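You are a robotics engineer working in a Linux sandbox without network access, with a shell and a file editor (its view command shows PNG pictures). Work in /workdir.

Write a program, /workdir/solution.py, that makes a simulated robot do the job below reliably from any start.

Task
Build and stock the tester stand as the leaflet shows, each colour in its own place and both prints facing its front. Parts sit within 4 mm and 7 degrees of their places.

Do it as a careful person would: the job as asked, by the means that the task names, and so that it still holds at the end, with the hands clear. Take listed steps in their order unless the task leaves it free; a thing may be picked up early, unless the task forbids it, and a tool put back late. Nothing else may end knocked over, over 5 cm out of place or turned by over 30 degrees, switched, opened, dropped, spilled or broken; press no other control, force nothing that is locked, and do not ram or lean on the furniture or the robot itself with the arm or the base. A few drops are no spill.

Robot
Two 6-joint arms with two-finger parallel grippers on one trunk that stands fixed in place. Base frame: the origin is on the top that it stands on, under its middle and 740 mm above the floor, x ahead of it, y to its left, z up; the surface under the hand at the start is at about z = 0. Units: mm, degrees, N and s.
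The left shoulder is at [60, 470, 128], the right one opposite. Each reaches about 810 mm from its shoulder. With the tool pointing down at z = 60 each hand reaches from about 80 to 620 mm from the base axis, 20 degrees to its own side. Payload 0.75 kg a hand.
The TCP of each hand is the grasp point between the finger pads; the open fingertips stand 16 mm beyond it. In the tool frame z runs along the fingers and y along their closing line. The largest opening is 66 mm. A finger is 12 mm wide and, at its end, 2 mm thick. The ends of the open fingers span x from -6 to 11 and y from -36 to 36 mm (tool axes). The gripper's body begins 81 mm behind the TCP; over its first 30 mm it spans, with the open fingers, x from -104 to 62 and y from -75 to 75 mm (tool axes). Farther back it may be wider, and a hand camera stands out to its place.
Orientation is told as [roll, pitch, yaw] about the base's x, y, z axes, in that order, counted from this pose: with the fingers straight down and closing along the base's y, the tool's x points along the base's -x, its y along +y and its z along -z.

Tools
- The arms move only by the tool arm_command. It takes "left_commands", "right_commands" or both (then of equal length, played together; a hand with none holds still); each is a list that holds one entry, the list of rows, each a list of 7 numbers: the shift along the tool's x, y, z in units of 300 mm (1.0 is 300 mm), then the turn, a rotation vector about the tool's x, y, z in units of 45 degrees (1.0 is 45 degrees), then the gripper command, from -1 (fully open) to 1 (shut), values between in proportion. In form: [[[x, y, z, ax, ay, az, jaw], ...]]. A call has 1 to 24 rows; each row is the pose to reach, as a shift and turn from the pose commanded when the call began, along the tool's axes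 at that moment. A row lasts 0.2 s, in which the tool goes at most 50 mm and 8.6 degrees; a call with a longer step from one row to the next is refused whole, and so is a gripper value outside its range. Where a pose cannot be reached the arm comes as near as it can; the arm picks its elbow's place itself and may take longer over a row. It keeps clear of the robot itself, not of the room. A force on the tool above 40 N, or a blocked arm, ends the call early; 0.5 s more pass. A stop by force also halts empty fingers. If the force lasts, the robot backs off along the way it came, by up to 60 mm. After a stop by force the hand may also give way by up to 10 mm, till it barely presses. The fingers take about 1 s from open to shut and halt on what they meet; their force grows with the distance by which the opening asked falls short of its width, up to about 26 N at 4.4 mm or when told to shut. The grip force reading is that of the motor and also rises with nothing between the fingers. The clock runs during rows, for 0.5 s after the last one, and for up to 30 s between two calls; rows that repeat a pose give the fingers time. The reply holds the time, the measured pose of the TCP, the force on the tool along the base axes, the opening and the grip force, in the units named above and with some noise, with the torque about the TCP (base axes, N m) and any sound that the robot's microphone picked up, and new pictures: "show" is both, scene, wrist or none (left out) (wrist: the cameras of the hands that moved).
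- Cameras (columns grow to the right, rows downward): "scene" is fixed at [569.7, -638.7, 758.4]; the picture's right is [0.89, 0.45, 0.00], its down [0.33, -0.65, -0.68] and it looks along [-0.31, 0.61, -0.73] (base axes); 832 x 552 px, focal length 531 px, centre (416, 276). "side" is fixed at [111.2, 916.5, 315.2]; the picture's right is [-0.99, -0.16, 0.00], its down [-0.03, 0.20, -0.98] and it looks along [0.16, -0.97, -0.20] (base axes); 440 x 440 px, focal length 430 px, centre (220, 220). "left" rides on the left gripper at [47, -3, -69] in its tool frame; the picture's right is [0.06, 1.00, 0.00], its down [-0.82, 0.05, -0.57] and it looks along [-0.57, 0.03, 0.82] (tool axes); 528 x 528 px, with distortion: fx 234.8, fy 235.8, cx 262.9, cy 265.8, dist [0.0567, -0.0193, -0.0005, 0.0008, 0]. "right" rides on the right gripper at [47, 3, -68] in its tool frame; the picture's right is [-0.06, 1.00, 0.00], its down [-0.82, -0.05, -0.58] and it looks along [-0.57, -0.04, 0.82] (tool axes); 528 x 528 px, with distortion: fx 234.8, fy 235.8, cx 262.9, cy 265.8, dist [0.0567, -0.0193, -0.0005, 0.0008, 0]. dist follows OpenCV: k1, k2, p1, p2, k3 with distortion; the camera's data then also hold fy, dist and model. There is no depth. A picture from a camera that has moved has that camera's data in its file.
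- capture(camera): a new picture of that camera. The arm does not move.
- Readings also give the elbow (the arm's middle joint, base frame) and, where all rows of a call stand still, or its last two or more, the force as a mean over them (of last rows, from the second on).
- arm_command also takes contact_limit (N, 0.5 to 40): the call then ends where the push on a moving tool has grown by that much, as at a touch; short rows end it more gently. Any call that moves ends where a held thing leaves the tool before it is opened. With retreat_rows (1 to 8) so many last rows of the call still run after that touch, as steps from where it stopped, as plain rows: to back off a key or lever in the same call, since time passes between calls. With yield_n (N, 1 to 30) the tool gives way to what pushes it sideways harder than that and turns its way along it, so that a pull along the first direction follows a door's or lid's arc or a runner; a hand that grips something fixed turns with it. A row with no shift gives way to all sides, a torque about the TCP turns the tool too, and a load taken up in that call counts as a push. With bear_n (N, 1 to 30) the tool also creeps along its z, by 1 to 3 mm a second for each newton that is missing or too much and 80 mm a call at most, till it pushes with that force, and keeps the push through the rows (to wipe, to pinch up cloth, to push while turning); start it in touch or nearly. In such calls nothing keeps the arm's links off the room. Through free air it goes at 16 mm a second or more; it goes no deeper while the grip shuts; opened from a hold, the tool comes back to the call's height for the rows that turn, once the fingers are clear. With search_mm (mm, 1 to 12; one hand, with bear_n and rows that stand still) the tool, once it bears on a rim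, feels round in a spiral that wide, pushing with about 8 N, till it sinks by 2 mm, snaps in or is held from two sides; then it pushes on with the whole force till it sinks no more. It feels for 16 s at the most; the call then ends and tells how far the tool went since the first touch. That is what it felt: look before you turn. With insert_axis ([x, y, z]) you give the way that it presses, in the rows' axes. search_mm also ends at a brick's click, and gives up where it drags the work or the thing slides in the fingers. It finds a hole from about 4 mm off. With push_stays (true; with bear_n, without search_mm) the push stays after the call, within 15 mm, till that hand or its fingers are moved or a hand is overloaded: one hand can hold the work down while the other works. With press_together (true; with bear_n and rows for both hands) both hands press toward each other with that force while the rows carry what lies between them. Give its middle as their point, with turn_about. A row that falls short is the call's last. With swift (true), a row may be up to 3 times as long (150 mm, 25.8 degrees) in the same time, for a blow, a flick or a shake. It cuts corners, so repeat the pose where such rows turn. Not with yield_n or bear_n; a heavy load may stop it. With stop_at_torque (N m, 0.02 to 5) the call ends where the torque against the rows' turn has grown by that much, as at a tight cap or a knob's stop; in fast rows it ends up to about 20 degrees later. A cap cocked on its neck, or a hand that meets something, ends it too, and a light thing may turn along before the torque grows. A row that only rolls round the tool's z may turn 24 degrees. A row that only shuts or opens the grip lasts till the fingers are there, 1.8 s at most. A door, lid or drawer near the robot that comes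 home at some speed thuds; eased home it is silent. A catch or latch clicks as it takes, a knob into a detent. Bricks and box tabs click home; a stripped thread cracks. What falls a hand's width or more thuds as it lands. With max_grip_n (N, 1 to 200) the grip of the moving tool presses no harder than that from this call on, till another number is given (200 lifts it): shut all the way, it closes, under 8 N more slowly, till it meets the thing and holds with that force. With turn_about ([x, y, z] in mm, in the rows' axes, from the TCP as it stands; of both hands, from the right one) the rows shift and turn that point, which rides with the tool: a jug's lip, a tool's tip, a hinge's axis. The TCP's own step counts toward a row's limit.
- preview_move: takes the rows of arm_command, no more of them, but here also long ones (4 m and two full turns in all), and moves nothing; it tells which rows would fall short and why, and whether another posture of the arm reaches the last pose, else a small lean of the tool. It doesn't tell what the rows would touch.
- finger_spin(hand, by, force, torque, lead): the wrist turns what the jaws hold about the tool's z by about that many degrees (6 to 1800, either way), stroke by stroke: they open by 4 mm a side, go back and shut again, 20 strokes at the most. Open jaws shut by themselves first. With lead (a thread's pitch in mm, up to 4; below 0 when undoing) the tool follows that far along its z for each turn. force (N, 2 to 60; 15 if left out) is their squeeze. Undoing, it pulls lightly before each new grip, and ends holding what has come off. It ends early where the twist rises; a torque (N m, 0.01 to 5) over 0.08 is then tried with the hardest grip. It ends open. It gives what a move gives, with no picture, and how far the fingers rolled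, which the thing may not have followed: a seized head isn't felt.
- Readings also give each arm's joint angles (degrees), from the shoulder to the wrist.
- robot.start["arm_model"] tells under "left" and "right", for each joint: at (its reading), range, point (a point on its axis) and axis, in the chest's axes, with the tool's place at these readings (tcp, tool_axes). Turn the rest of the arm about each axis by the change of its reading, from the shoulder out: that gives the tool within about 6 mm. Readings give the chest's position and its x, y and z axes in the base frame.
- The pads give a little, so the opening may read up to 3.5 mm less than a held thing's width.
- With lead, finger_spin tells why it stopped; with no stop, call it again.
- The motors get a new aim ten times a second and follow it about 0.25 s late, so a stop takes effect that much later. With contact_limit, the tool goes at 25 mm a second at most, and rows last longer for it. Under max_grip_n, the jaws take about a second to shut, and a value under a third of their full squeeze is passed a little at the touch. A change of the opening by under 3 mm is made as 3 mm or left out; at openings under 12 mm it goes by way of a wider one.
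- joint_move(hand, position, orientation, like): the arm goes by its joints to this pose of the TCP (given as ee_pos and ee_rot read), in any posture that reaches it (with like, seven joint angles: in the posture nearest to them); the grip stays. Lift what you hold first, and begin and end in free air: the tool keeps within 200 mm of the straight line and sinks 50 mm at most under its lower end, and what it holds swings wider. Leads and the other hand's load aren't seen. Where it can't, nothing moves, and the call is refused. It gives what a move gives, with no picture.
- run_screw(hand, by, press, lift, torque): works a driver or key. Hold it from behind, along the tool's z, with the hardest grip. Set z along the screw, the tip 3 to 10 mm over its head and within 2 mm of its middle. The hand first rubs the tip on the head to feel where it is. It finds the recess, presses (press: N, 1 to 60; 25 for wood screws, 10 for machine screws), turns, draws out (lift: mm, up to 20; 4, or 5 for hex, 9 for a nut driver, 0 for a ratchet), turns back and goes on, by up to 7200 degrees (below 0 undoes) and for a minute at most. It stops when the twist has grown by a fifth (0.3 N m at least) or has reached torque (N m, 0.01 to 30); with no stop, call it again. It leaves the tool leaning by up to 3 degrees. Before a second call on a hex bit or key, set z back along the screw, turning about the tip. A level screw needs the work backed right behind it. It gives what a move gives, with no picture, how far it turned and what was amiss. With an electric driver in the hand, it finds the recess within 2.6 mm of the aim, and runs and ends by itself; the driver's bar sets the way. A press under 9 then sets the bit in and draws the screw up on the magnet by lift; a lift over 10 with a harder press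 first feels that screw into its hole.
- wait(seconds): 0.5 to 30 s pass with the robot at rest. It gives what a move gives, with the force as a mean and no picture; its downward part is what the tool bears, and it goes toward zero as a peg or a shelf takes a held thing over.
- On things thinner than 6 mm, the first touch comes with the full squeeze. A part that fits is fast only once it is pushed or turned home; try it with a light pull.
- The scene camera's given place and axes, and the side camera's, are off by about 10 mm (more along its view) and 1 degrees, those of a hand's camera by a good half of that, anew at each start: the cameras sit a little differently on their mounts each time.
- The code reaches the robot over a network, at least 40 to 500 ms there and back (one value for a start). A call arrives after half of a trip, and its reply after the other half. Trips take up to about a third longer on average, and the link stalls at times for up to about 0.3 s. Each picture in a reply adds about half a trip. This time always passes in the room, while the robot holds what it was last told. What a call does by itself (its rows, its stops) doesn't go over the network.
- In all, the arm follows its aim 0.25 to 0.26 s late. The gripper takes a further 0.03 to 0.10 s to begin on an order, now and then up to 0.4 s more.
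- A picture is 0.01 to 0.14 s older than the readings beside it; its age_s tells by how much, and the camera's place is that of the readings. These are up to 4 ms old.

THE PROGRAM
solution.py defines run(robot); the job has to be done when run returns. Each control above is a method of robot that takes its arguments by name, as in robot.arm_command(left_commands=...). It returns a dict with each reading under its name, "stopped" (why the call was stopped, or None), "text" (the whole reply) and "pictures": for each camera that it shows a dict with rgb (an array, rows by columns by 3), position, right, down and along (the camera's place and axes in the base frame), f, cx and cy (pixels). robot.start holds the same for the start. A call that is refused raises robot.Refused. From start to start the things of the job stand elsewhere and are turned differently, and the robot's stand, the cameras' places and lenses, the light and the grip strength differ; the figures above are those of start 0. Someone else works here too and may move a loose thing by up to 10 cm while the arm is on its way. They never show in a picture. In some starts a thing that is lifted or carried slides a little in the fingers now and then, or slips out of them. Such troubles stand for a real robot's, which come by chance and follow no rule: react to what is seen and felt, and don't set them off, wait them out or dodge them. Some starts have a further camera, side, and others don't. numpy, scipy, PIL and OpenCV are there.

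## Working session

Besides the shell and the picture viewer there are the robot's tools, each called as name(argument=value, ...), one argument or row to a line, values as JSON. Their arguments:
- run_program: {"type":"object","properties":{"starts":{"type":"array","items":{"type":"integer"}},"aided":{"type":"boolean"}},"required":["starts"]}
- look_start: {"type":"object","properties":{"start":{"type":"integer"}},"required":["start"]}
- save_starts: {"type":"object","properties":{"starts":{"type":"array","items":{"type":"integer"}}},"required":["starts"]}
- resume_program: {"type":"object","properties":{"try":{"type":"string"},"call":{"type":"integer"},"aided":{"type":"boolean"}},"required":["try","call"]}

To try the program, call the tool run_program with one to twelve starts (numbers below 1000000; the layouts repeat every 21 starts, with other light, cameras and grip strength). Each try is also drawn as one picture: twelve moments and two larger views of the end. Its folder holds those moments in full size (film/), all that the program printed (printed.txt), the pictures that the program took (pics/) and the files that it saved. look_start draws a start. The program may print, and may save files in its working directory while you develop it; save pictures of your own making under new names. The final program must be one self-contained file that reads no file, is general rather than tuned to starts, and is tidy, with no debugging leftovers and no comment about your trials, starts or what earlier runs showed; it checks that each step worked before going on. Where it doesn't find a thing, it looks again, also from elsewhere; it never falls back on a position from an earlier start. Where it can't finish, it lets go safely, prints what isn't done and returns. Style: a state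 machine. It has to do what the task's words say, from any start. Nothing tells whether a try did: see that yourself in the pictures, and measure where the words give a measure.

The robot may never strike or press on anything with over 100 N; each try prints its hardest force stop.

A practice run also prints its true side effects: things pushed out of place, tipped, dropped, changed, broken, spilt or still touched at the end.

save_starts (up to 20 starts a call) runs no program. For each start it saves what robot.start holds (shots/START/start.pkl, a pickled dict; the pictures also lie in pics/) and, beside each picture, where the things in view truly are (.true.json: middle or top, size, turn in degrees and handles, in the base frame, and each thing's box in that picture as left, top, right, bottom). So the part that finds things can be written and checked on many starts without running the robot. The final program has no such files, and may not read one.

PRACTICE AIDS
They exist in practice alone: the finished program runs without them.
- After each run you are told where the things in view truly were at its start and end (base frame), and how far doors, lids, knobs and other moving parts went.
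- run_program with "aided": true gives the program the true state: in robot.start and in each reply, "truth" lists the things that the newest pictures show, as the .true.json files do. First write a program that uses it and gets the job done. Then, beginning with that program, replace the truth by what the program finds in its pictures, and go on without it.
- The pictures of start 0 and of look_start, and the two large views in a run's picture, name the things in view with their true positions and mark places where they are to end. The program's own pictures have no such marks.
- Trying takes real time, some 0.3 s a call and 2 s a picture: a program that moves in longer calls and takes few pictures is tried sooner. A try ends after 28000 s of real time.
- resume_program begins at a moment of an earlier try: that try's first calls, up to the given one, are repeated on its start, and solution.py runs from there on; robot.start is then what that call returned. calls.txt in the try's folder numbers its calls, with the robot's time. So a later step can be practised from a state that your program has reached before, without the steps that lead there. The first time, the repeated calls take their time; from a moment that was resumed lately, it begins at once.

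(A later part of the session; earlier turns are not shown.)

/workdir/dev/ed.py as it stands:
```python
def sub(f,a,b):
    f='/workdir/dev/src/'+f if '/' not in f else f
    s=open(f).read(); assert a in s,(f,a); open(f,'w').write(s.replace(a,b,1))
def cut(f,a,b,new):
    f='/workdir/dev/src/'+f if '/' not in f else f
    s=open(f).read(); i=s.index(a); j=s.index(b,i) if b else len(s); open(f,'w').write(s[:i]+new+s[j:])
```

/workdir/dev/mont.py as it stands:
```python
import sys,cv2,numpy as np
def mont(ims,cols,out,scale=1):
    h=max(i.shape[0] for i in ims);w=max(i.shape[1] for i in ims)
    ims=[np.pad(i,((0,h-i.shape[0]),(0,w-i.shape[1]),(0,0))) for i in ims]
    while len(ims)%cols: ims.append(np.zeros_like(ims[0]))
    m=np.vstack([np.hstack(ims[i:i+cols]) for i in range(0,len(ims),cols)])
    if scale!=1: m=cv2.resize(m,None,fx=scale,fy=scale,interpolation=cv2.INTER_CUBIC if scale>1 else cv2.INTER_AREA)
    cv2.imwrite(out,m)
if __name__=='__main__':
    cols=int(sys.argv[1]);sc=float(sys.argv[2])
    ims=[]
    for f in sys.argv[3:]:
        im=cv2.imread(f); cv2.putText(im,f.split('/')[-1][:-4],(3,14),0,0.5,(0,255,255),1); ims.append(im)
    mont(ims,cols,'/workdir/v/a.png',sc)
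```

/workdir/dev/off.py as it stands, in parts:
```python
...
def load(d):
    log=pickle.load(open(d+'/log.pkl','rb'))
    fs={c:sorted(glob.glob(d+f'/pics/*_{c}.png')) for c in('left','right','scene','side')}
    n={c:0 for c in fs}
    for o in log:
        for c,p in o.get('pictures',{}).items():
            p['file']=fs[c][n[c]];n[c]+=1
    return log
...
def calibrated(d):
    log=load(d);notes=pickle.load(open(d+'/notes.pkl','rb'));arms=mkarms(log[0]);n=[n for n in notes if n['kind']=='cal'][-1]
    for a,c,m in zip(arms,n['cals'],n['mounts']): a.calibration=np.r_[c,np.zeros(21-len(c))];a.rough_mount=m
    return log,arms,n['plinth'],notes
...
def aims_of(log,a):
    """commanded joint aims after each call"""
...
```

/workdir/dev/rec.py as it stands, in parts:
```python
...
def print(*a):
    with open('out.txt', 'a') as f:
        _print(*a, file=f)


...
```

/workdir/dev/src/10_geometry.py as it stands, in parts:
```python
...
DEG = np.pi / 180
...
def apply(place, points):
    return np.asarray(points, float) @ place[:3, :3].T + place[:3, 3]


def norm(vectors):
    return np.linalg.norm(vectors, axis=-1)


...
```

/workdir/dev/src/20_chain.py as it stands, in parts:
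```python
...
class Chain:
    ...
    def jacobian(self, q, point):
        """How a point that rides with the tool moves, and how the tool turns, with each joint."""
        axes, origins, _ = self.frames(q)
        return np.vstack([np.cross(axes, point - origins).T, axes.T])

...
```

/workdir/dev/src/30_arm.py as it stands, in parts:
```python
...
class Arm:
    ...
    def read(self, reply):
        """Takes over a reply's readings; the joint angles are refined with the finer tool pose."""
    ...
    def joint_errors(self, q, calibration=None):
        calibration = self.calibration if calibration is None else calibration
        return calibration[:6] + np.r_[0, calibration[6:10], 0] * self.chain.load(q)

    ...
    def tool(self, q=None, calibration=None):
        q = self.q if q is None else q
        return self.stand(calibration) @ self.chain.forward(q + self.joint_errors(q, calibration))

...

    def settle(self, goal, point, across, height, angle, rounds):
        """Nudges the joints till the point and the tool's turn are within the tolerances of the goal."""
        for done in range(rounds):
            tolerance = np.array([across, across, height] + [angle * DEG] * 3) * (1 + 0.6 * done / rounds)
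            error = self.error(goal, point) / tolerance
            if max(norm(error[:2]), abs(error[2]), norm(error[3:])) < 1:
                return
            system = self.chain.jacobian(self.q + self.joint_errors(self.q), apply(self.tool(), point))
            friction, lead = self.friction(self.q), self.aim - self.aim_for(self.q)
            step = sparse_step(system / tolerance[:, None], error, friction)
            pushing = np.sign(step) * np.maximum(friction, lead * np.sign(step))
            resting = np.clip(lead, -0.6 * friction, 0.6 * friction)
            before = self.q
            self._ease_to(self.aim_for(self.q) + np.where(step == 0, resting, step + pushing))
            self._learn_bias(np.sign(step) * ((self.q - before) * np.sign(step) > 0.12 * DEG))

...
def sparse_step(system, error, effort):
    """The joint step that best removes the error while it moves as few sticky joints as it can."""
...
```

```bash
cd /workdir && for s in 106 110; do grep -A40 "== header" runs/024_start$s/out.txt | cut -c1-230 | head -42; echo; done
```

```text
== header card left cost 0.1 tilt 0 [  0.   0. 115.] seat call 396
 pre [-0.08  0.36 -0.03  0.14] 0.90 45
 pre [-0.05  0.07  0.09 -0.05] 0.87 43
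 pre [-0.41  0.11  0.04  0.05] 0.73 41
 grasp gap 3.0 [ 0.24 -0.08 -0.08]
 hand [ 0.87 -0.18 -5.   -0.2  -0.34  0.19] 0.64 32 gap 3.0
 plinth [-0.92 -1.66 -1.03  0.62  0.66 -0.38] 0.70 272
 plinth [ 0.45  0.6  -0.18  0.83  0.65 -0.1 ] 0.63 285
 hover 10 calls [ 0.07 -0.99 22.47 -0.59 -0.65 -0.05] mouth [-4.32 -0.  ]
 sink 19.6(-5.7,-2.3) 18.5(1.8,-3.5) 16.7(7.5,-0.1) 16.7(7.7,0.4) 13.7(2.3,-1.6) 12.3(2.4,-3.0) 8.2(2.1,-3.8) 8.1(3.2,-4.6) 8.5(4.0,-4.7) 8.2(3.7,-6.6) 8.0(4.5,-5.1) 7.9(4.6,-7.1)
insert: the header card has stopped 8 mm above its seat
 hand [ 3.67 -0.03 -5.91  0.05 -1.69  0.04] 0.67 31 gap 3.0
 plinth [-0.15  0.03 -0.54  0.85  0.59  0.04] 0.66 309
 plinth [0.4  0.53 0.08 0.99 0.46 0.1 ] 0.67 298
 hover 6 calls [-0.89 -1.08 21.49 -0.57 -0.48  0.11] mouth [-4.32 -0.  ]
 sink 15.8(-5.4,0.5) 14.9(2.8,-0.1) 7.6(2.5,0.4) 4.0(2.5,-1.1) 2.2(0.6,-2.5) 1.9(0.5,-2.6)
 plinth [-0.63  0.29  0.18 -0.02 -0.02  0.45] 0.72 115
 seated [ 0.46 -0.35  2.7   1.09  1.78 -1.48] 0.35 92
 plinth [ 1.84  0.02 -2.08  0.3  -0.   -0.25] 0.72 271
 seated [ 0.3  -0.03  3.05 -0.04 -0.34  3.8 ] 0.48 93
== front strip left cost 1.4 tilt 0 [-34.   0.  22.] seat call 452
 pre [0.23 0.44 0.02 0.12] 0.93 35
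 pre [-0.17  0.16 -0.    0.01] 0.93 33
 pre [-0.07 -0.08 -0.05  0.  ] 0.85 21
 grasp gap 2.9 [0.34 0.82 0.05]
 hand [-0.08 -0.13 -0.26  0.01 -0.01 -0.12] 0.61 25 gap 2.9
 plinth [-2.22  0.05  0.77 -0.04 -0.35  1.34] 0.49 105
 plinth [-0.99  1.43 -1.36  0.1   0.08 -0.15] 0.49 83
 hover 8 calls [ 0.57 -0.69 16.61 -0.57 -0.57 -0.06] mouth [-4.43 -0.  ]
 sink 12.9(-3.3,-0.6) 9.2(0.0,-2.1) 4.7(0.3,-2.0) 1.8(0.7,-2.0) 1.8(0.7,-2.0)
 plinth [ 1.24 -2.3  -0.26  1.01  0.18 -1.35] 0.67 200
 seated [ 0.63  0.2   0.77 -0.41  0.56 -0.  ] 0.63 43
 plinth [ 0.15  0.13 -0.37  0.04 -0.01  0.49] 0.65 373
 seated [-0.32 -0.13  3.53  0.4  -0.99 -0.72] 0.71 32
 plinth [ 0.35 -0.32  0.17  0.1   0.15  0.12] 0.68 326
 seated [-0.1  -0.45  5.67 16.94 -0.41 -0.89] 0.60 91
 plinth [-1.01  1.06  0.41  0.01  0.08  0.08] 0.73 172
 seated [-0.63 -0.63  4.72 -2.12 -2.5   0.56] 0.42 101
 plinth [ 1.38  0.18  0.67 -0.15  0.04 -0.01] 0.80 89
 seated [-0.44 -0.11 -1.27  0.4  -0.26 -0.76] 0.54 81
 plinth [-0.74 -0.92 -0.4   0.02  0.   -0.17] 0.65 373

== header card left cost 2.2 tilt 20 [-34.   0. 115.] seat call 425
 pre [-0.68  0.8   0.21 -0.01] 0.88 85
 pre [ 0.12 -0.16  0.29 -0.06] 0.82 85
 pre [-0.07 -0.19  0.03 -0.04] 0.74 85
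 grasp gap 2.9 [-0.42  0.22  0.06]
 hand [0.43 0.15 0.12 0.02 0.11 0.32] 0.83 72 gap 2.9
 plinth [-0.14  0.85 -0.76 -0.48  0.01 -0.18] 0.71 327
 plinth [ 0.12  0.1  -0.83 -0.36  0.07 -0.04] 0.74 261
 hover 15 calls [-0.32  1.19 22.35  0.4  -0.57 -0.03] mouth [-4.32  0.  ]
 sink 16.8(-4.6,3.3) 16.2(3.1,3.0) 9.4(3.6,0.0) 6.4(1.9,1.0) 6.3(2.9,2.9) 6.3(5.2,2.1) 6.1(5.1,2.0) 6.4(6.6,0.8) 6.4(7.0,2.7)
insert: the header card has stopped 6 mm above its seat
 hand [ 9.22 -0.54  3.36 -0.26 -4.44  0.18] 0.78 77 gap 2.9
 plinth [ 0.33 -0.3  -0.73 -0.47  0.04 -0.04] 0.71 298
 plinth [ 0.08  0.16 -0.67 -0.34 -0.07  0.11] 0.70 271
 hover 15 calls [-0.54  0.22 20.02  0.22 -0.42 -0.06] mouth [-4.32  0.  ]
 sink 13.0(-6.1,-0.9) 4.6(3.1,-1.1) 7.5(2.0,-0.7) 8.0(3.9,0.9) 7.1(7.2,-0.2) 7.0(7.2,-0.6) 6.1(6.9,-0.2) 5.9(7.5,1.2)
insert: the header card has stopped 6 mm above its seat
 hand [12.16 -0.04  2.5   0.05 -5.5   0.03] 0.76 70 gap 2.9
 plinth [-0.19 -0.09 -0.64 -0.41  0.05 -0.11] 0.71 361
 plinth [-0.61  0.19 -0.49 -0.53  0.02  0.04] 0.64 361
 hover 18 calls [-12.95  -5.84  39.24   1.64  -2.26   0.02] mouth [-4.32  0.  ]
 sink 10.3(-17.5,-7.8) 9.6(-14.9,-7.0) 9.9(2.0,-1.3) 3.5(0.7,0.7) 2.1(0.6,0.9)
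 plinth [ 0.27  0.46 -0.14 -0.29  0.22 -0.08] 0.66 288
 seated [ 0.35  0.18  4.05 -0.92 -1.02  4.51] 0.49 94
 plinth [-0.14 -0.63 -0.54 -0.65  0.28  0.02] 0.75 433
 seated [ 1.71  0.06 15.53  0.58  6.08  0.32] 0.84 92
verify: the header card does not sit right
== header card right cost 0.1 tilt 0 [  0.   0. 115.] seat call 521
 pre [ 6.74 -0.51 -0.17 -1.9 ] 0.65 60
 pre [ 0.14 -0.08  0.02 -0.36] 0.56 43
 pre [ 0.13  0.24 -0.02 -0.22] 0.38 41
approach: the header card is not where it was
    ? [ 536. -223.   87.] [-0.96 -0.29 -0.  ] cl 0.00 merit 0.00 True
    ? [ 549. -222.   88.] [-0.91  0.41 -0.01] cl 0.00 merit 0.00 True
    ? [ 512. -224.   85.] [-1.  0.  0.] cl 0.18 merit 0.06 True
 lost 4 None []
    ? [ 395. -104.   71.] [-0.96 -0.26 -0.03] cl 0.48 merit 0.06 True
    ? [ 355. -126.   85.] [ 1. -0. -0.] cl 0.10 merit 0.03 True
    ? [ 414. -109.   85.] [-1. -0. -0.] cl 0.23 merit 0.09 True
 lost 4 None []
    ? [ 520. -118.  104.] [ 0.01  0.41 -0.91] cl 0.08 merit 0.04 True
    ? [ 509. -100.   85.] [-1.  0.  0.] cl 0.14 merit 0.05 True
```

```bash
cd /workdir && cat dev/build.sh dev/drop.py && cat dev/rec.py | head -50 && python - <<'EOF'
exec(open('/workdir/dev/off.py').read())
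log=load('runs/020_start21')
for o in log:
    if o['tag'] and o['tag'].startswith('align header') and 'truth' in o and o['pictures']:
        print([t for t in o['truth'] if t['name'] in('header card','tester plinth')]);break
EOF
```

```text
#!/bin/bash
# build.sh [extra files]: dev build with recorder;  build.sh final: the real thing
cd /workdir
if [ "$1" = final ]; then cat dev/src/*.py > solution.py; else cat dev/src/*.py "$@" dev/rec.py > solution.py; fi
python3 -m py_compile solution.py && wc -l solution.py


# ---- dev only: staged drops, to exercise the recovery
DROP={}
_carry=Job.carry
def carry(self):
    arm,part=self.transfer.arm,self.part
    if not DROP:
        seed=int(abs(self.robot.start['left_ee_pos'][0]*10+self.robot.start['right_ee_pos'][2]*1000));r=np.random.default_rng(seed)
        names=[p.name for p in self.cell.parts];DROP['r']=r
        DROP['names']=set(WHICH(names,r))
    if part.name in DROP['names']:
        DROP['names'].remove(part.name);pl=arm.play;n=int(DROP['r'].integers(2,6))
        def play(aims,**k):
            del arm.play
            jaw=float(np.clip(1-2*(arm.width+8)/66,-1,1))
            a=np.array(aims[:n+3]);steps=untwist(inv(arm.chain.forward(arm.aim))@arm.chain.forward(a))
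            rows=[(s/np.repeat([300,45*DEG],3)).tolist()+[1.0 if i<n else jaw] for i,s in enumerate(steps)]
            arm.read(arm.robot.arm_command(**{arm.name+'_commands':[rows]}));arm.aim=arm.q.copy() if arm.reply['stopped'] else a[-1]
            arm.set_opening(arm.width+8,3) if not arm.holds() else None
            h=arm.held;arm.held=None;arm.set_opening(arm.width+8,3);arm.held=h;arm.gap=0
            raise Setback('staged drop of the '+part.name)
        arm.play=play
    return _carry(self)
Job.carry=carry
def WHICH(n,r): return [n[r.integers(2)],n[2],*r.choice(n[3:9],2,replace=False),n[9+r.integers(3)]]


# ---- dev only: recording
import pickle, time, traceback
LOG = []
TAG = {}


class Recorder:
    def __init__(self, robot):
        self._robot, self.start, self.Refused = robot, robot.start, robot.Refused
        self._keep(robot.start, 'start', {})

    def _keep(self, o, name, kw):
        d = {k: v for k, v in o.items() if k != 'pictures'}
        d['pictures'] = {c: {a: b for a, b in p.items() if a != 'rgb'} for c, p in o.get('pictures', {}).items()}
        d.update(call=name, args=kw, tag=TAG.get('tag'))
        LOG.append(d)

    def __getattr__(self, name):
        def call(**kw):
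            o = getattr(self._robot, name)(**kw)
            self._keep(o, name, kw)
            return o
        return call


NOTES = []


def note(kind, **kw):
    NOTES.append(dict(kind=kind, at=len(LOG) - 1, **kw))


_run = run
_print = print


def print(*a):
    with open('out.txt', 'a') as f:
        _print(*a, file=f)


def run(robot):
    np.set_printoptions(suppress=True, linewidth=220, precision=2)
    t0 = time.process_time()
    try:
        _run(Recorder(robot))
    except Exception:
        print(traceback.format_exc())
[{'name': 'tester plinth', 'centre': [322.0, 82.0, 11.0], 'size': [232.0, 154.0, 22.0], 'yaw': 167.0, 'tilt': 0, 'foot_top_z': [0.0, 22.0]}, {'name': 'header card', 'centre': [306.0, 21.0, 112.0], 'size': [170.0, 4.0, 135.0], 'yaw': 167.0, 'tilt': 0, 'foot_top_z': [44.0, 180.0]}]
```

```bash
cd /workdir && cat dev/src/20_chain.py | sed -n 1,78p && python - <<'EOF'
exec(open('/workdir/dev/off.py').read())
log,arms,pl,notes=calibrated('runs/024_start110')
a=arms[0];aims=aims_of(log,a)
for i,o in enumerate(log):
    if o['tag'] and (o['tag'].startswith('align header') ) and i in aims and i>470:
        a.read(o);print(i,o['tag'][:6],(a.q/DEG).round(1),((aims[i]-a.q)/DEG).round(1),o['left_contact_force'],o['text'][-0:0])
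EOF
```

```text
# ---------------------------------------------------------------- kinematics

class Chain:
    """An arm with a waist, two pitching joints and a spherical wrist. Angles are in radians."""

    JOINTS = [0, 1, 3, 4, 5, 6]
    WRIST_TO_TOOL = np.array([[0.0, 0, 1], [0, 1, 0], [-1, 0, 0]])

    def __init__(self, model, chest):
        points = np.array(model["point"])[self.JOINTS] + chest
        side = np.sign(model["axis"][0][2])
        self.signs = np.array([side, 1, 1, side, 1, side])
        self.limits = np.sort(np.array(model["range"])[self.JOINTS] * self.signs[:, None] * DEG)
        at = self.angles(model["at"])
        self.shoulder = points[1]
        self.upper = (axis_turns(2, at[0]) @ axis_turns(1, at[1])).T @ (points[2] - points[1]) * [1, 0, 1]
        self.forearm = norm(points[4] - points[2])
        self.hand = norm(np.array(model["tcp"]) + chest - points[4])
        self.reach = norm(self.upper) + self.forearm

    def angles(self, reading):
        return np.array(reading)[self.JOINTS] * self.signs * DEG

    def frames(self, q):
        """The joints' axes, a point on each, and the tool's pose."""
        q = np.asarray(q)
        waist = axis_turns(2, q[..., 0])
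        forearm = waist @ axis_turns(1, q[..., 1] + q[..., 2] - np.pi / 2)
        rolled = forearm @ axis_turns(0, q[..., 3])
        hand = rolled @ axis_turns(1, q[..., 4])
        elbow = self.shoulder + waist @ axis_turns(1, q[..., 1]) @ self.upper
        wrist = elbow + forearm[..., 0] * self.forearm
        tool = np.tile(np.eye(4), q.shape[:-1] + (1, 1))
        tool[..., :3, :3] = hand @ axis_turns(0, q[..., 5]) @ self.WRIST_TO_TOOL
        tool[..., :3, 3] = wrist + hand[..., 0] * self.hand
        axes = np.stack([waist[..., 2], waist[..., 1], waist[..., 1], forearm[..., 0], rolled[..., 1], hand[..., 0]], -2)
        shoulder = np.broadcast_to(self.shoulder, elbow.shape)
        return axes, np.stack([shoulder, shoulder, elbow, wrist, wrist, wrist], -2), tool

    def forward(self, q):
        return self.frames(q)[2]

    def jacobian(self, q, point):
        """How a point that rides with the tool moves, and how the tool turns, with each joint."""
        axes, origins, _ = self.frames(q)
        return np.vstack([np.cross(axes, point - origins).T, axes.T])

    def load(self, q):
        """The torque of the arm's own weight at each joint, in relative units."""
        axes, origins, tool = self.frames(q)
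        elbow, wrist = origins[..., 2, :], origins[..., 4, :]
        masses = ((0.3, (self.shoulder + elbow) / 2, 2), (0.3, (elbow + wrist) / 2, 3),
                  (0.4, (wrist + tool[..., :3, 3]) / 2, 5))
        return sum(mass * (np.arange(6) < joints) * (axes * np.cross(centre[..., None, :] - origins, -UP)).sum(-1)
                   for mass, centre, joints in masses) / 300

    def inverse(self, tool):
        """The elbow-up joint angles for tool poses; the arm is stretched toward a pose out of reach."""
        way = tool[..., :3, 3] - tool[..., :3, 2] * self.hand - self.shoulder
        upper, lean = norm(self.upper), np.arctan2(self.upper[0], self.upper[2])
        distance = np.clip(norm(way), 20, self.reach - 1e-6)
        waist = np.arctan2(way[..., 1], way[..., 0])
        inner = np.arccos(np.clip((upper ** 2 + distance ** 2 - self.forearm ** 2) / (2 * upper * distance), -1, 1))
        shoulder = np.arctan2(norm(way[..., :2]), way[..., 2]) - inner - lean
        elbow = np.arccos((distance ** 2 - upper ** 2 - self.forearm ** 2) / (2 * upper * self.forearm)) + lean
        forearm = axis_turns(2, waist) @ axis_turns(1, shoulder + elbow - np.pi / 2)
        rest = np.swapaxes(forearm, -1, -2) @ tool[..., :3, :3] @ self.WRIST_TO_TOOL.T
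        return np.stack([waist, shoulder, elbow, np.arctan2(rest[..., 1, 0], -rest[..., 2, 0]),
                         np.arccos(np.clip(rest[..., 0, 0], -1, 1)), np.arctan2(rest[..., 0, 1], rest[..., 0, 2])], -1)

    def workable(self, q):
        """Whether the angles keep clear of the joints' ends and of the singular postures."""
        margin = np.array([6, 2.5, 6, 6, 6, 6]) * DEG
        low = np.maximum(self.limits[:, 0] + margin, np.array([-150, -90, 23, -110, 14, -180]) * DEG)
        high = np.minimum(self.limits[:, 1] - margin, np.array([150, 90, 165, 110, 180, 180]) * DEG)
        return ((q > low) & (q < high)).all(-1)

471 align  [-54.6  54.3  19.4  -7.8  99.8  33.5] [-0.1 -0.7 -2.9 -0.1  1.2 -0.3] [4.5, -6.2, 0.4] 
472 align  [-54.6  54.3  19.4  -7.8  99.8  33.5] [-0.1 -0.7 -2.9 -0.1  1.1 -0.3] [4.7, -6.0, 0.7] 
473 align  [-54.7  53.9  17.9  -7.5 100.8  33.3] [-0.3 -0.3 -5.   0.2  2.2 -0.5] [1.2, -1.0, -3.4] 
474 align  [-55.   52.8  16.   -7.2 101.8  33. ] [-0.1  0.6 -4.3 -0.3  1.8 -0.3] [-1.1, 2.2, -2.0] 
475 align  [-55.   52.1  22.1  -7.3  98.6  33.3] [-0.   0.2 -3.8 -0.1  1.7 -0.3] [-2.0, 4.0, -2.7] 
476 align  [-54.9  52.   20.9  -7.3  99.4  33.2] [ 0.1 -0.4 -4.4 -0.   1.6 -0.2] [2.0, -3.4, -1.6] 
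477 align  [-54.9  52.8  17.6  -7.1  99.1  33.1] [ 0.  -1.4 -1.5 -0.   0.4 -0.1] [1.7, -3.0, -0.1] 
478 align  [-54.9  53.   16.8  -7.5 101.9  33.2] [ 0.  -1.5  1.2 -0.1 -1.  -0.1] [-3.0, 5.4, -1.7] 
479 align  [-54.8  52.5  20.   -7.5  99.5  33.4] [ 0.1 -1.  -0.3 -0.1 -0.2 -0.2] [2.7, -3.2, 1.2] 
491 align  [-54.1  45.3  31.8  -9.2  92.3  34.4] [ 0.1 -0.1 -1.7  0.   0.7 -0. ] [-5.9, 7.8, -3.7] 
492 align  [-56.   54.5  14.2  -4.3 107.5  32.3] [-0.  -0.2 -1.5  0.1  0.9  0. ] [0.5, -0.4, -0.2] 
493 align  [-55.8  53.4  19.5  -4.4 104.3  33.3] [-0.   1.6 -6.7 -0.2  3.4 -0.6] [2.9, -5.5, 1.1] 
494 align  [-55.9  51.9  12.8  -4.3 108.   32.3] [-0.1 -2.3  1.9 -0.2 -1.3  0.1] [-0.4, 1.0, -0.3] 
495 align  [-55.9  51.7  23.   -4.4 102.6  33.2] [-0.  -0.2 -3.4 -0.1  1.8 -0.3] [6.1, -9.5, 3.7] 
496 align  [-55.9  53.1  15.9  -4.1 106.4  32.6] [ 0.  -1.8  1.7 -0.  -1.1 -0.1] [-1.9, 3.5, -1.6] 
497 align  [-55.9  52.7  20.5  -4.4 103.6  32.7] [-0.  -0.9 -0.7 -0.2  0.2  0.1] [2.1, -3.5, 0.7] 
498 align  [-55.9  52.7  20.5  -4.4 103.6  32.7] [-0.  -0.9 -0.7 -0.2  0.2  0.1] [1.2, -3.4, 0.8] 
499 align  [-55.9  55.2  15.8  -4.5 106.3  32.5] [ 0.2 -3.4  1.7 -0.1 -1.1  0.5] [3.8, -5.5, -1.5] 
500 align  [-55.7  53.6  16.   -4.5 106.4  33.3] [ 0.2  0.2 -3.5 -0.1  1.4 -0. ] [-0.2, -0.9, -1.8] 
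501 align  [-55.7  53.1  19.2  -4.5 104.5  32.9] [ 0.1  0.1 -2.7 -0.1  1.2 -0.3] [2.6, -3.4, 0.7] 
502 align  [-55.7  54.3  17.3  -4.5 105.8  32.8] [ 0.1 -1.6 -1.8 -0.3  0.4 -0.1] [4.5, -6.9, -0.3] 
503 align  [-55.7  54.6  13.8  -4.5 107.3  32.7] [ 0.1 -1.7  0.1 -0.2 -0.4  0.2] [1.8, -1.6, 0.0] 
504 align  [-55.7  55.2  13.8  -4.5 107.2  33.1] [ 0.1 -1.9  1.5 -0.3 -0.9 -0.1] [0.7, -0.6, -0.1] 
505 align  [-55.7  55.   15.   -4.7 108.   32.8] [ 0.  -1.2  0.5  0.  -0.6 -0.2] [-1.9, 3.1, -0.4] 
506 align  [-55.7  56.3  13.1  -4.4 106.7  32.6] [ 0.  -2.6 -0.1 -0.1 -0.3  0.2] [2.7, -3.2, -2.6] 
507 align  [-55.7  54.4  16.3  -4.8 106.   33.2] [ 0.  -0.3 -4.2 -0.2  2.  -0.1] [1.5, -1.6, -2.4] 
508 align  [-55.7  53.4  13.   -4.4 108.   32.9] [ 0.1 -0.9 -0.3 -0.1 -0.3 -0.2] [-1.0, 1.8, -0.6] 
```

```bash
cd /workdir && for d in runs/024_start* runs/020_start*; do echo -n "$d "; grep -A14 "== lipstick deck" $d/out.txt | grep "sink" | head -2| cut -c1-200; done; cat dev/t_deck.py
```

```text
runs/024_start100  sink 6.2(0.2,-0.2) -0.2(1.0,-0.9) -0.1(1.4,-1.0)
runs/024_start101  sink 6.7(-0.2,1.0) 0.3(0.5,0.5) -0.0(-0.3,0.4)
runs/024_start102  sink 6.5(1.0,1.1) 1.0(-1.6,1.8) 0.6(-1.8,1.7)
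runs/024_start103  sink 15.0(1.2,-0.3) 15.0(2.2,-0.6) 15.2(1.4,-0.6) 15.1(1.8,-0.4) 15.1(0.9,-0.8)
runs/024_start104  sink 5.7(0.1,1.3) 1.5(-0.2,1.2) 1.4(-1.4,1.2)
runs/024_start105  sink 16.1(-1.2,-0.2) 16.0(-0.6,-0.4) 14.8(-0.8,-0.2) 10.3(0.8,0.9) 5.7(-0.3,1.0) 4.5(-1.4,0.6) 7.5(-0.4,-0.9) 4.2(-1.0,-0.2) 4.4(-1.1,-0.6) 5.3(0.3,-0.7) 4.1(-1.3,-1.1) 4.2(-1.4,-1.5) 4.1(-2.1,-1.9)
runs/024_start106  sink 2.9(-0.3,1.5) 0.8(-0.1,-0.7) 0.8(-0.4,-1.1)
runs/024_start107  sink 7.4(-0.8,-1.4) 2.7(-0.8,-1.1) 2.5(0.6,-1.3) 2.4(1.2,-1.5) 2.3(2.0,-1.5) 2.2(2.5,-1.8) 1.9(2.5,-2.4)
runs/024_start108  sink 5.1(1.5,-0.4) 3.0(0.7,-1.7) 2.7(0.4,-1.8) 2.7(0.7,-2.1) 2.7(0.8,-3.0) 2.8(0.4,-3.3) 2.9(0.1,-3.7)
runs/024_start109  sink 6.9(-0.3,-0.2) 0.9(-1.8,0.2) 0.8(-2.2,0.2)
runs/024_start110  sink 4.2(0.4,-0.1) -0.0(-1.3,0.9) -0.2(-1.2,0.8)
runs/024_start111  sink 7.0(1.6,1.1) 1.4(0.7,1.2) 1.5(-0.0,1.1)
runs/020_start21  sink 9.6(-1.1,1.4) 9.5(-1.0,1.5) 5.0(1.0,0.4) 4.6(-1.0,0.3) 4.7(-0.3,-0.4) 4.5(-1.2,-1.4) 4.5(-1.5,-1.5) 4.4(-2.1,-2.9)
runs/020_start22 runs/020_start26  sink 7.4(-0.9,0.2) 6.2(-2.0,1.4) 6.2(-2.5,1.8) 5.9(-2.5,2.1) 5.5(-2.8,3.0) 5.2(-3.3,3.6)
runs/020_start28  sink 3.7(1.0,0.8) -0.1(-0.6,0.4) -0.4(-1.0,0.1)
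runs/020_start29  sink 10.0(0.1,-1.5) 5.3(0.6,-0.4) 3.2(-1.2,-1.4) 3.1(-1.4,-1.5) 3.3(-1.2,-3.2) 3.3(-1.8,-3.4) 3.5(-2.5,-3.7) 3.0(-2.4,-3.7)
runs/020_start30  sink 6.0(-1.6,0.5) 3.5(1.3,1.7) 3.5(-0.2,1.4) 3.8(1.2,2.2) 3.5(1.7,3.0) 3.1(1.3,3.3) 3.0(1.3,3.3)
runs/020_start32  sink 5.3(-0.5,0.1) -0.0(0.3,0.0) -0.1(0.2,0.1)
runs/020_start33  sink 4.9(1.3,0.9) 2.3(-0.5,-0.5) 2.3(-0.6,-0.6) 2.5(-1.6,-1.0) 2.5(-2.3,-2.1) 2.7(-2.4,-2.4) 2.4(-2.2,-2.5)
runs/020_start36  sink 7.7(-0.8,-1.2) 2.4(0.6,-1.3) 2.4(1.5,-1.7) 2.4(1.8,-2.2) 2.5(1.6,-2.7) 2.2(2.3,-3.2)
runs/020_start37  sink 3.5(-1.7,-0.9) 1.8(0.5,-1.5) 1.6(0.8,-1.5)
runs/020_start38  sink 8.0(1.3,0.5) -0.7(0.2,-0.1) -0.7(-1.0,-0.1)
runs/020_start41 exec(open('/workdir/dev/off.py').read())
import os
rows=[];ims=[]
for d in sorted(glob.glob('runs/0[12]*_start*')):
    if int(d[5:8])<19 or not os.path.exists(d+'/notes.pkl'): continue
    try: log,arms,pl,notes=calibrated(d)
    except Exception: continue
    ns=[n for n in notes if n['kind']=='plinth' and log[n['at']]['tag']=='align lipstick deck'][:2]
    sk=[n for n in notes if n['kind']=='sink' and n['name']=='lipstick deck'][:1]
    if len(ns)<2 or not sk: continue
    sk=sk[0];a=arms[sk['arm']=='right'];c=Cell.__new__(Cell);c.fixtures={};c.arms=arms;c.parts=kit(list(LIPSTICK_TINTS),list(POT_TINTS))[:3];c.plinth=ns[0]['guess']
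    for p in c.parts[:2]: p.socket=p.seat
    c.move_plinth(c.plinth)
    for n in ns:
        v=mkview(log[n['at']],a);c.parts[2].place=a.tool()@inv(sk['grip']);f=c.track_plinth(v)
    a.read(log[sk['at']]);end=a.tool()@inv(sk['grip']);sock=inv(ns[1]['fit'])@sk['goal']
    e0=tw(inv(sk['goal'])@end);e1=tw(inv(f@sock)@end) if f is not None else np.full(6,np.nan)
    rows.append(np.r_[e0[[0,1,2,5]],e1[[0,1,2,5]]])
    if abs(rows[-1][:3]).max()>2 or abs(rows[-1][4:7]).max()>2 or f is None: print(d[5:],a.name,rows[-1].round(1),'new vs prior',tw(inv(ns[0]['guess'])@f).round(1))
    if '103' in d: cv2.imwrite('v/a.png',draw(v,[(plinth_edges,f)],scale=2))
rows=np.array(rows);ok=abs(rows[:,2])<6;print(len(rows),'std',np.nanstd(rows[ok],0),'mean',np.nanmean(rows[ok],0))
```

```bash
cd /workdir && cp -r dev/src dev/src_024 && grep -n "settle(" dev/src/*.py && python - <<'EOF'
exec(open('dev/ed.py').read())
# --- arm: anisotropic settle
cut('30_arm.py','    def settle(self','            friction, lead = ','''    def settle(self, goal, point, mm, degrees, rounds, frame=np.eye(4)):
        """Nudges the joints till the point and the tool's turn are near the goal, with tolerances along the frame's axes.

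        Returns the error that is left, in tolerances.
        """
        scale = np.kron(np.eye(2), frame[:3, :3].T) / np.r_[mm, np.full(3, degrees * DEG)][:, None]
        for done in range(rounds + 1):
            error = scale @ self.error(goal, point)
            worst = max(norm(error[:2]), abs(error[2]), norm(error[3:]))
            if worst < 1 + 0.6 * done / rounds or done == rounds:
                return worst
            system = scale @ self.chain.jacobian(self.q + self.joint_errors(self.q), apply(self.tool(), point))
''')
sub('30_arm.py','sparse_step(system / tolerance[:, None], error, friction)','sparse_step(system, error, friction)')
EOF
cat dev/ed.py; sed -n '/def settle/,/def touch_down/p' dev/src/30_arm.py
```

```text
dev/src/30_arm.py:142:    def settle(self, goal, point, across, height, angle, rounds):
dev/src/80_transfer.py:127:    arm.settle(shift(z=8) @ goal, PINCH, 3.0, 2.0, 1.0, 3)
dev/src/90_job.py:202:            arm.settle(goal, PINCH, 1.2, 2.0, 1.0, 5)
dev/src/90_job.py:205:            arm.settle(part.place @ grip @ shift(z=-backing), PINCH, 1.2, 2.0, 1.0, 5)
dev/src/90_job.py:288:                arm.settle(hover, foot, 1.5, 2.0, 0.8, 4)
dev/src/90_job.py:290:                arm.settle(hover, foot, 0.6, 2.0, 0.45, 10)
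def sub(f,a,b):
    f='/workdir/dev/src/'+f if '/' not in f else f
    s=open(f).read(); assert a in s,(f,a); open(f,'w').write(s.replace(a,b,1))
def cut(f,a,b,new):
    f='/workdir/dev/src/'+f if '/' not in f else f
    s=open(f).read(); i=s.index(a); j=s.index(b,i) if b else len(s); open(f,'w').write(s[:i]+new+s[j:])
    def settle(self, goal, point, mm, degrees, rounds, frame=np.eye(4)):
        """Nudges the joints till the point and the tool's turn are near the goal, with tolerances along the frame's axes.

        Returns the error that is left, in tolerances.
        """
        scale = np.kron(np.eye(2), frame[:3, :3].T) / np.r_[mm, np.full(3, degrees * DEG)][:, None]
        for done in range(rounds + 1):
            error = scale @ self.error(goal, point)
            worst = max(norm(error[:2]), abs(error[2]), norm(error[3:]))
            if worst < 1 + 0.6 * done / rounds or done == rounds:
                return worst
            system = scale @ self.chain.jacobian(self.q + self.joint_errors(self.q), apply(self.tool(), point))
            friction, lead = self.friction(self.q), self.aim - self.aim_for(self.q)
            step = sparse_step(system, error, friction)
            pushing = np.sign(step) * np.maximum(friction, lead * np.sign(step))
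            resting = np.clip(lead, -0.6 * friction, 0.6 * friction)
            before = self.q
            self._ease_to(self.aim_for(self.q) + np.where(step == 0, resting, step + pushing))
            self._learn_bias(np.sign(step) * ((self.q - before) * np.sign(step) > 0.12 * DEG))

    def touch_down(self, goal):
```

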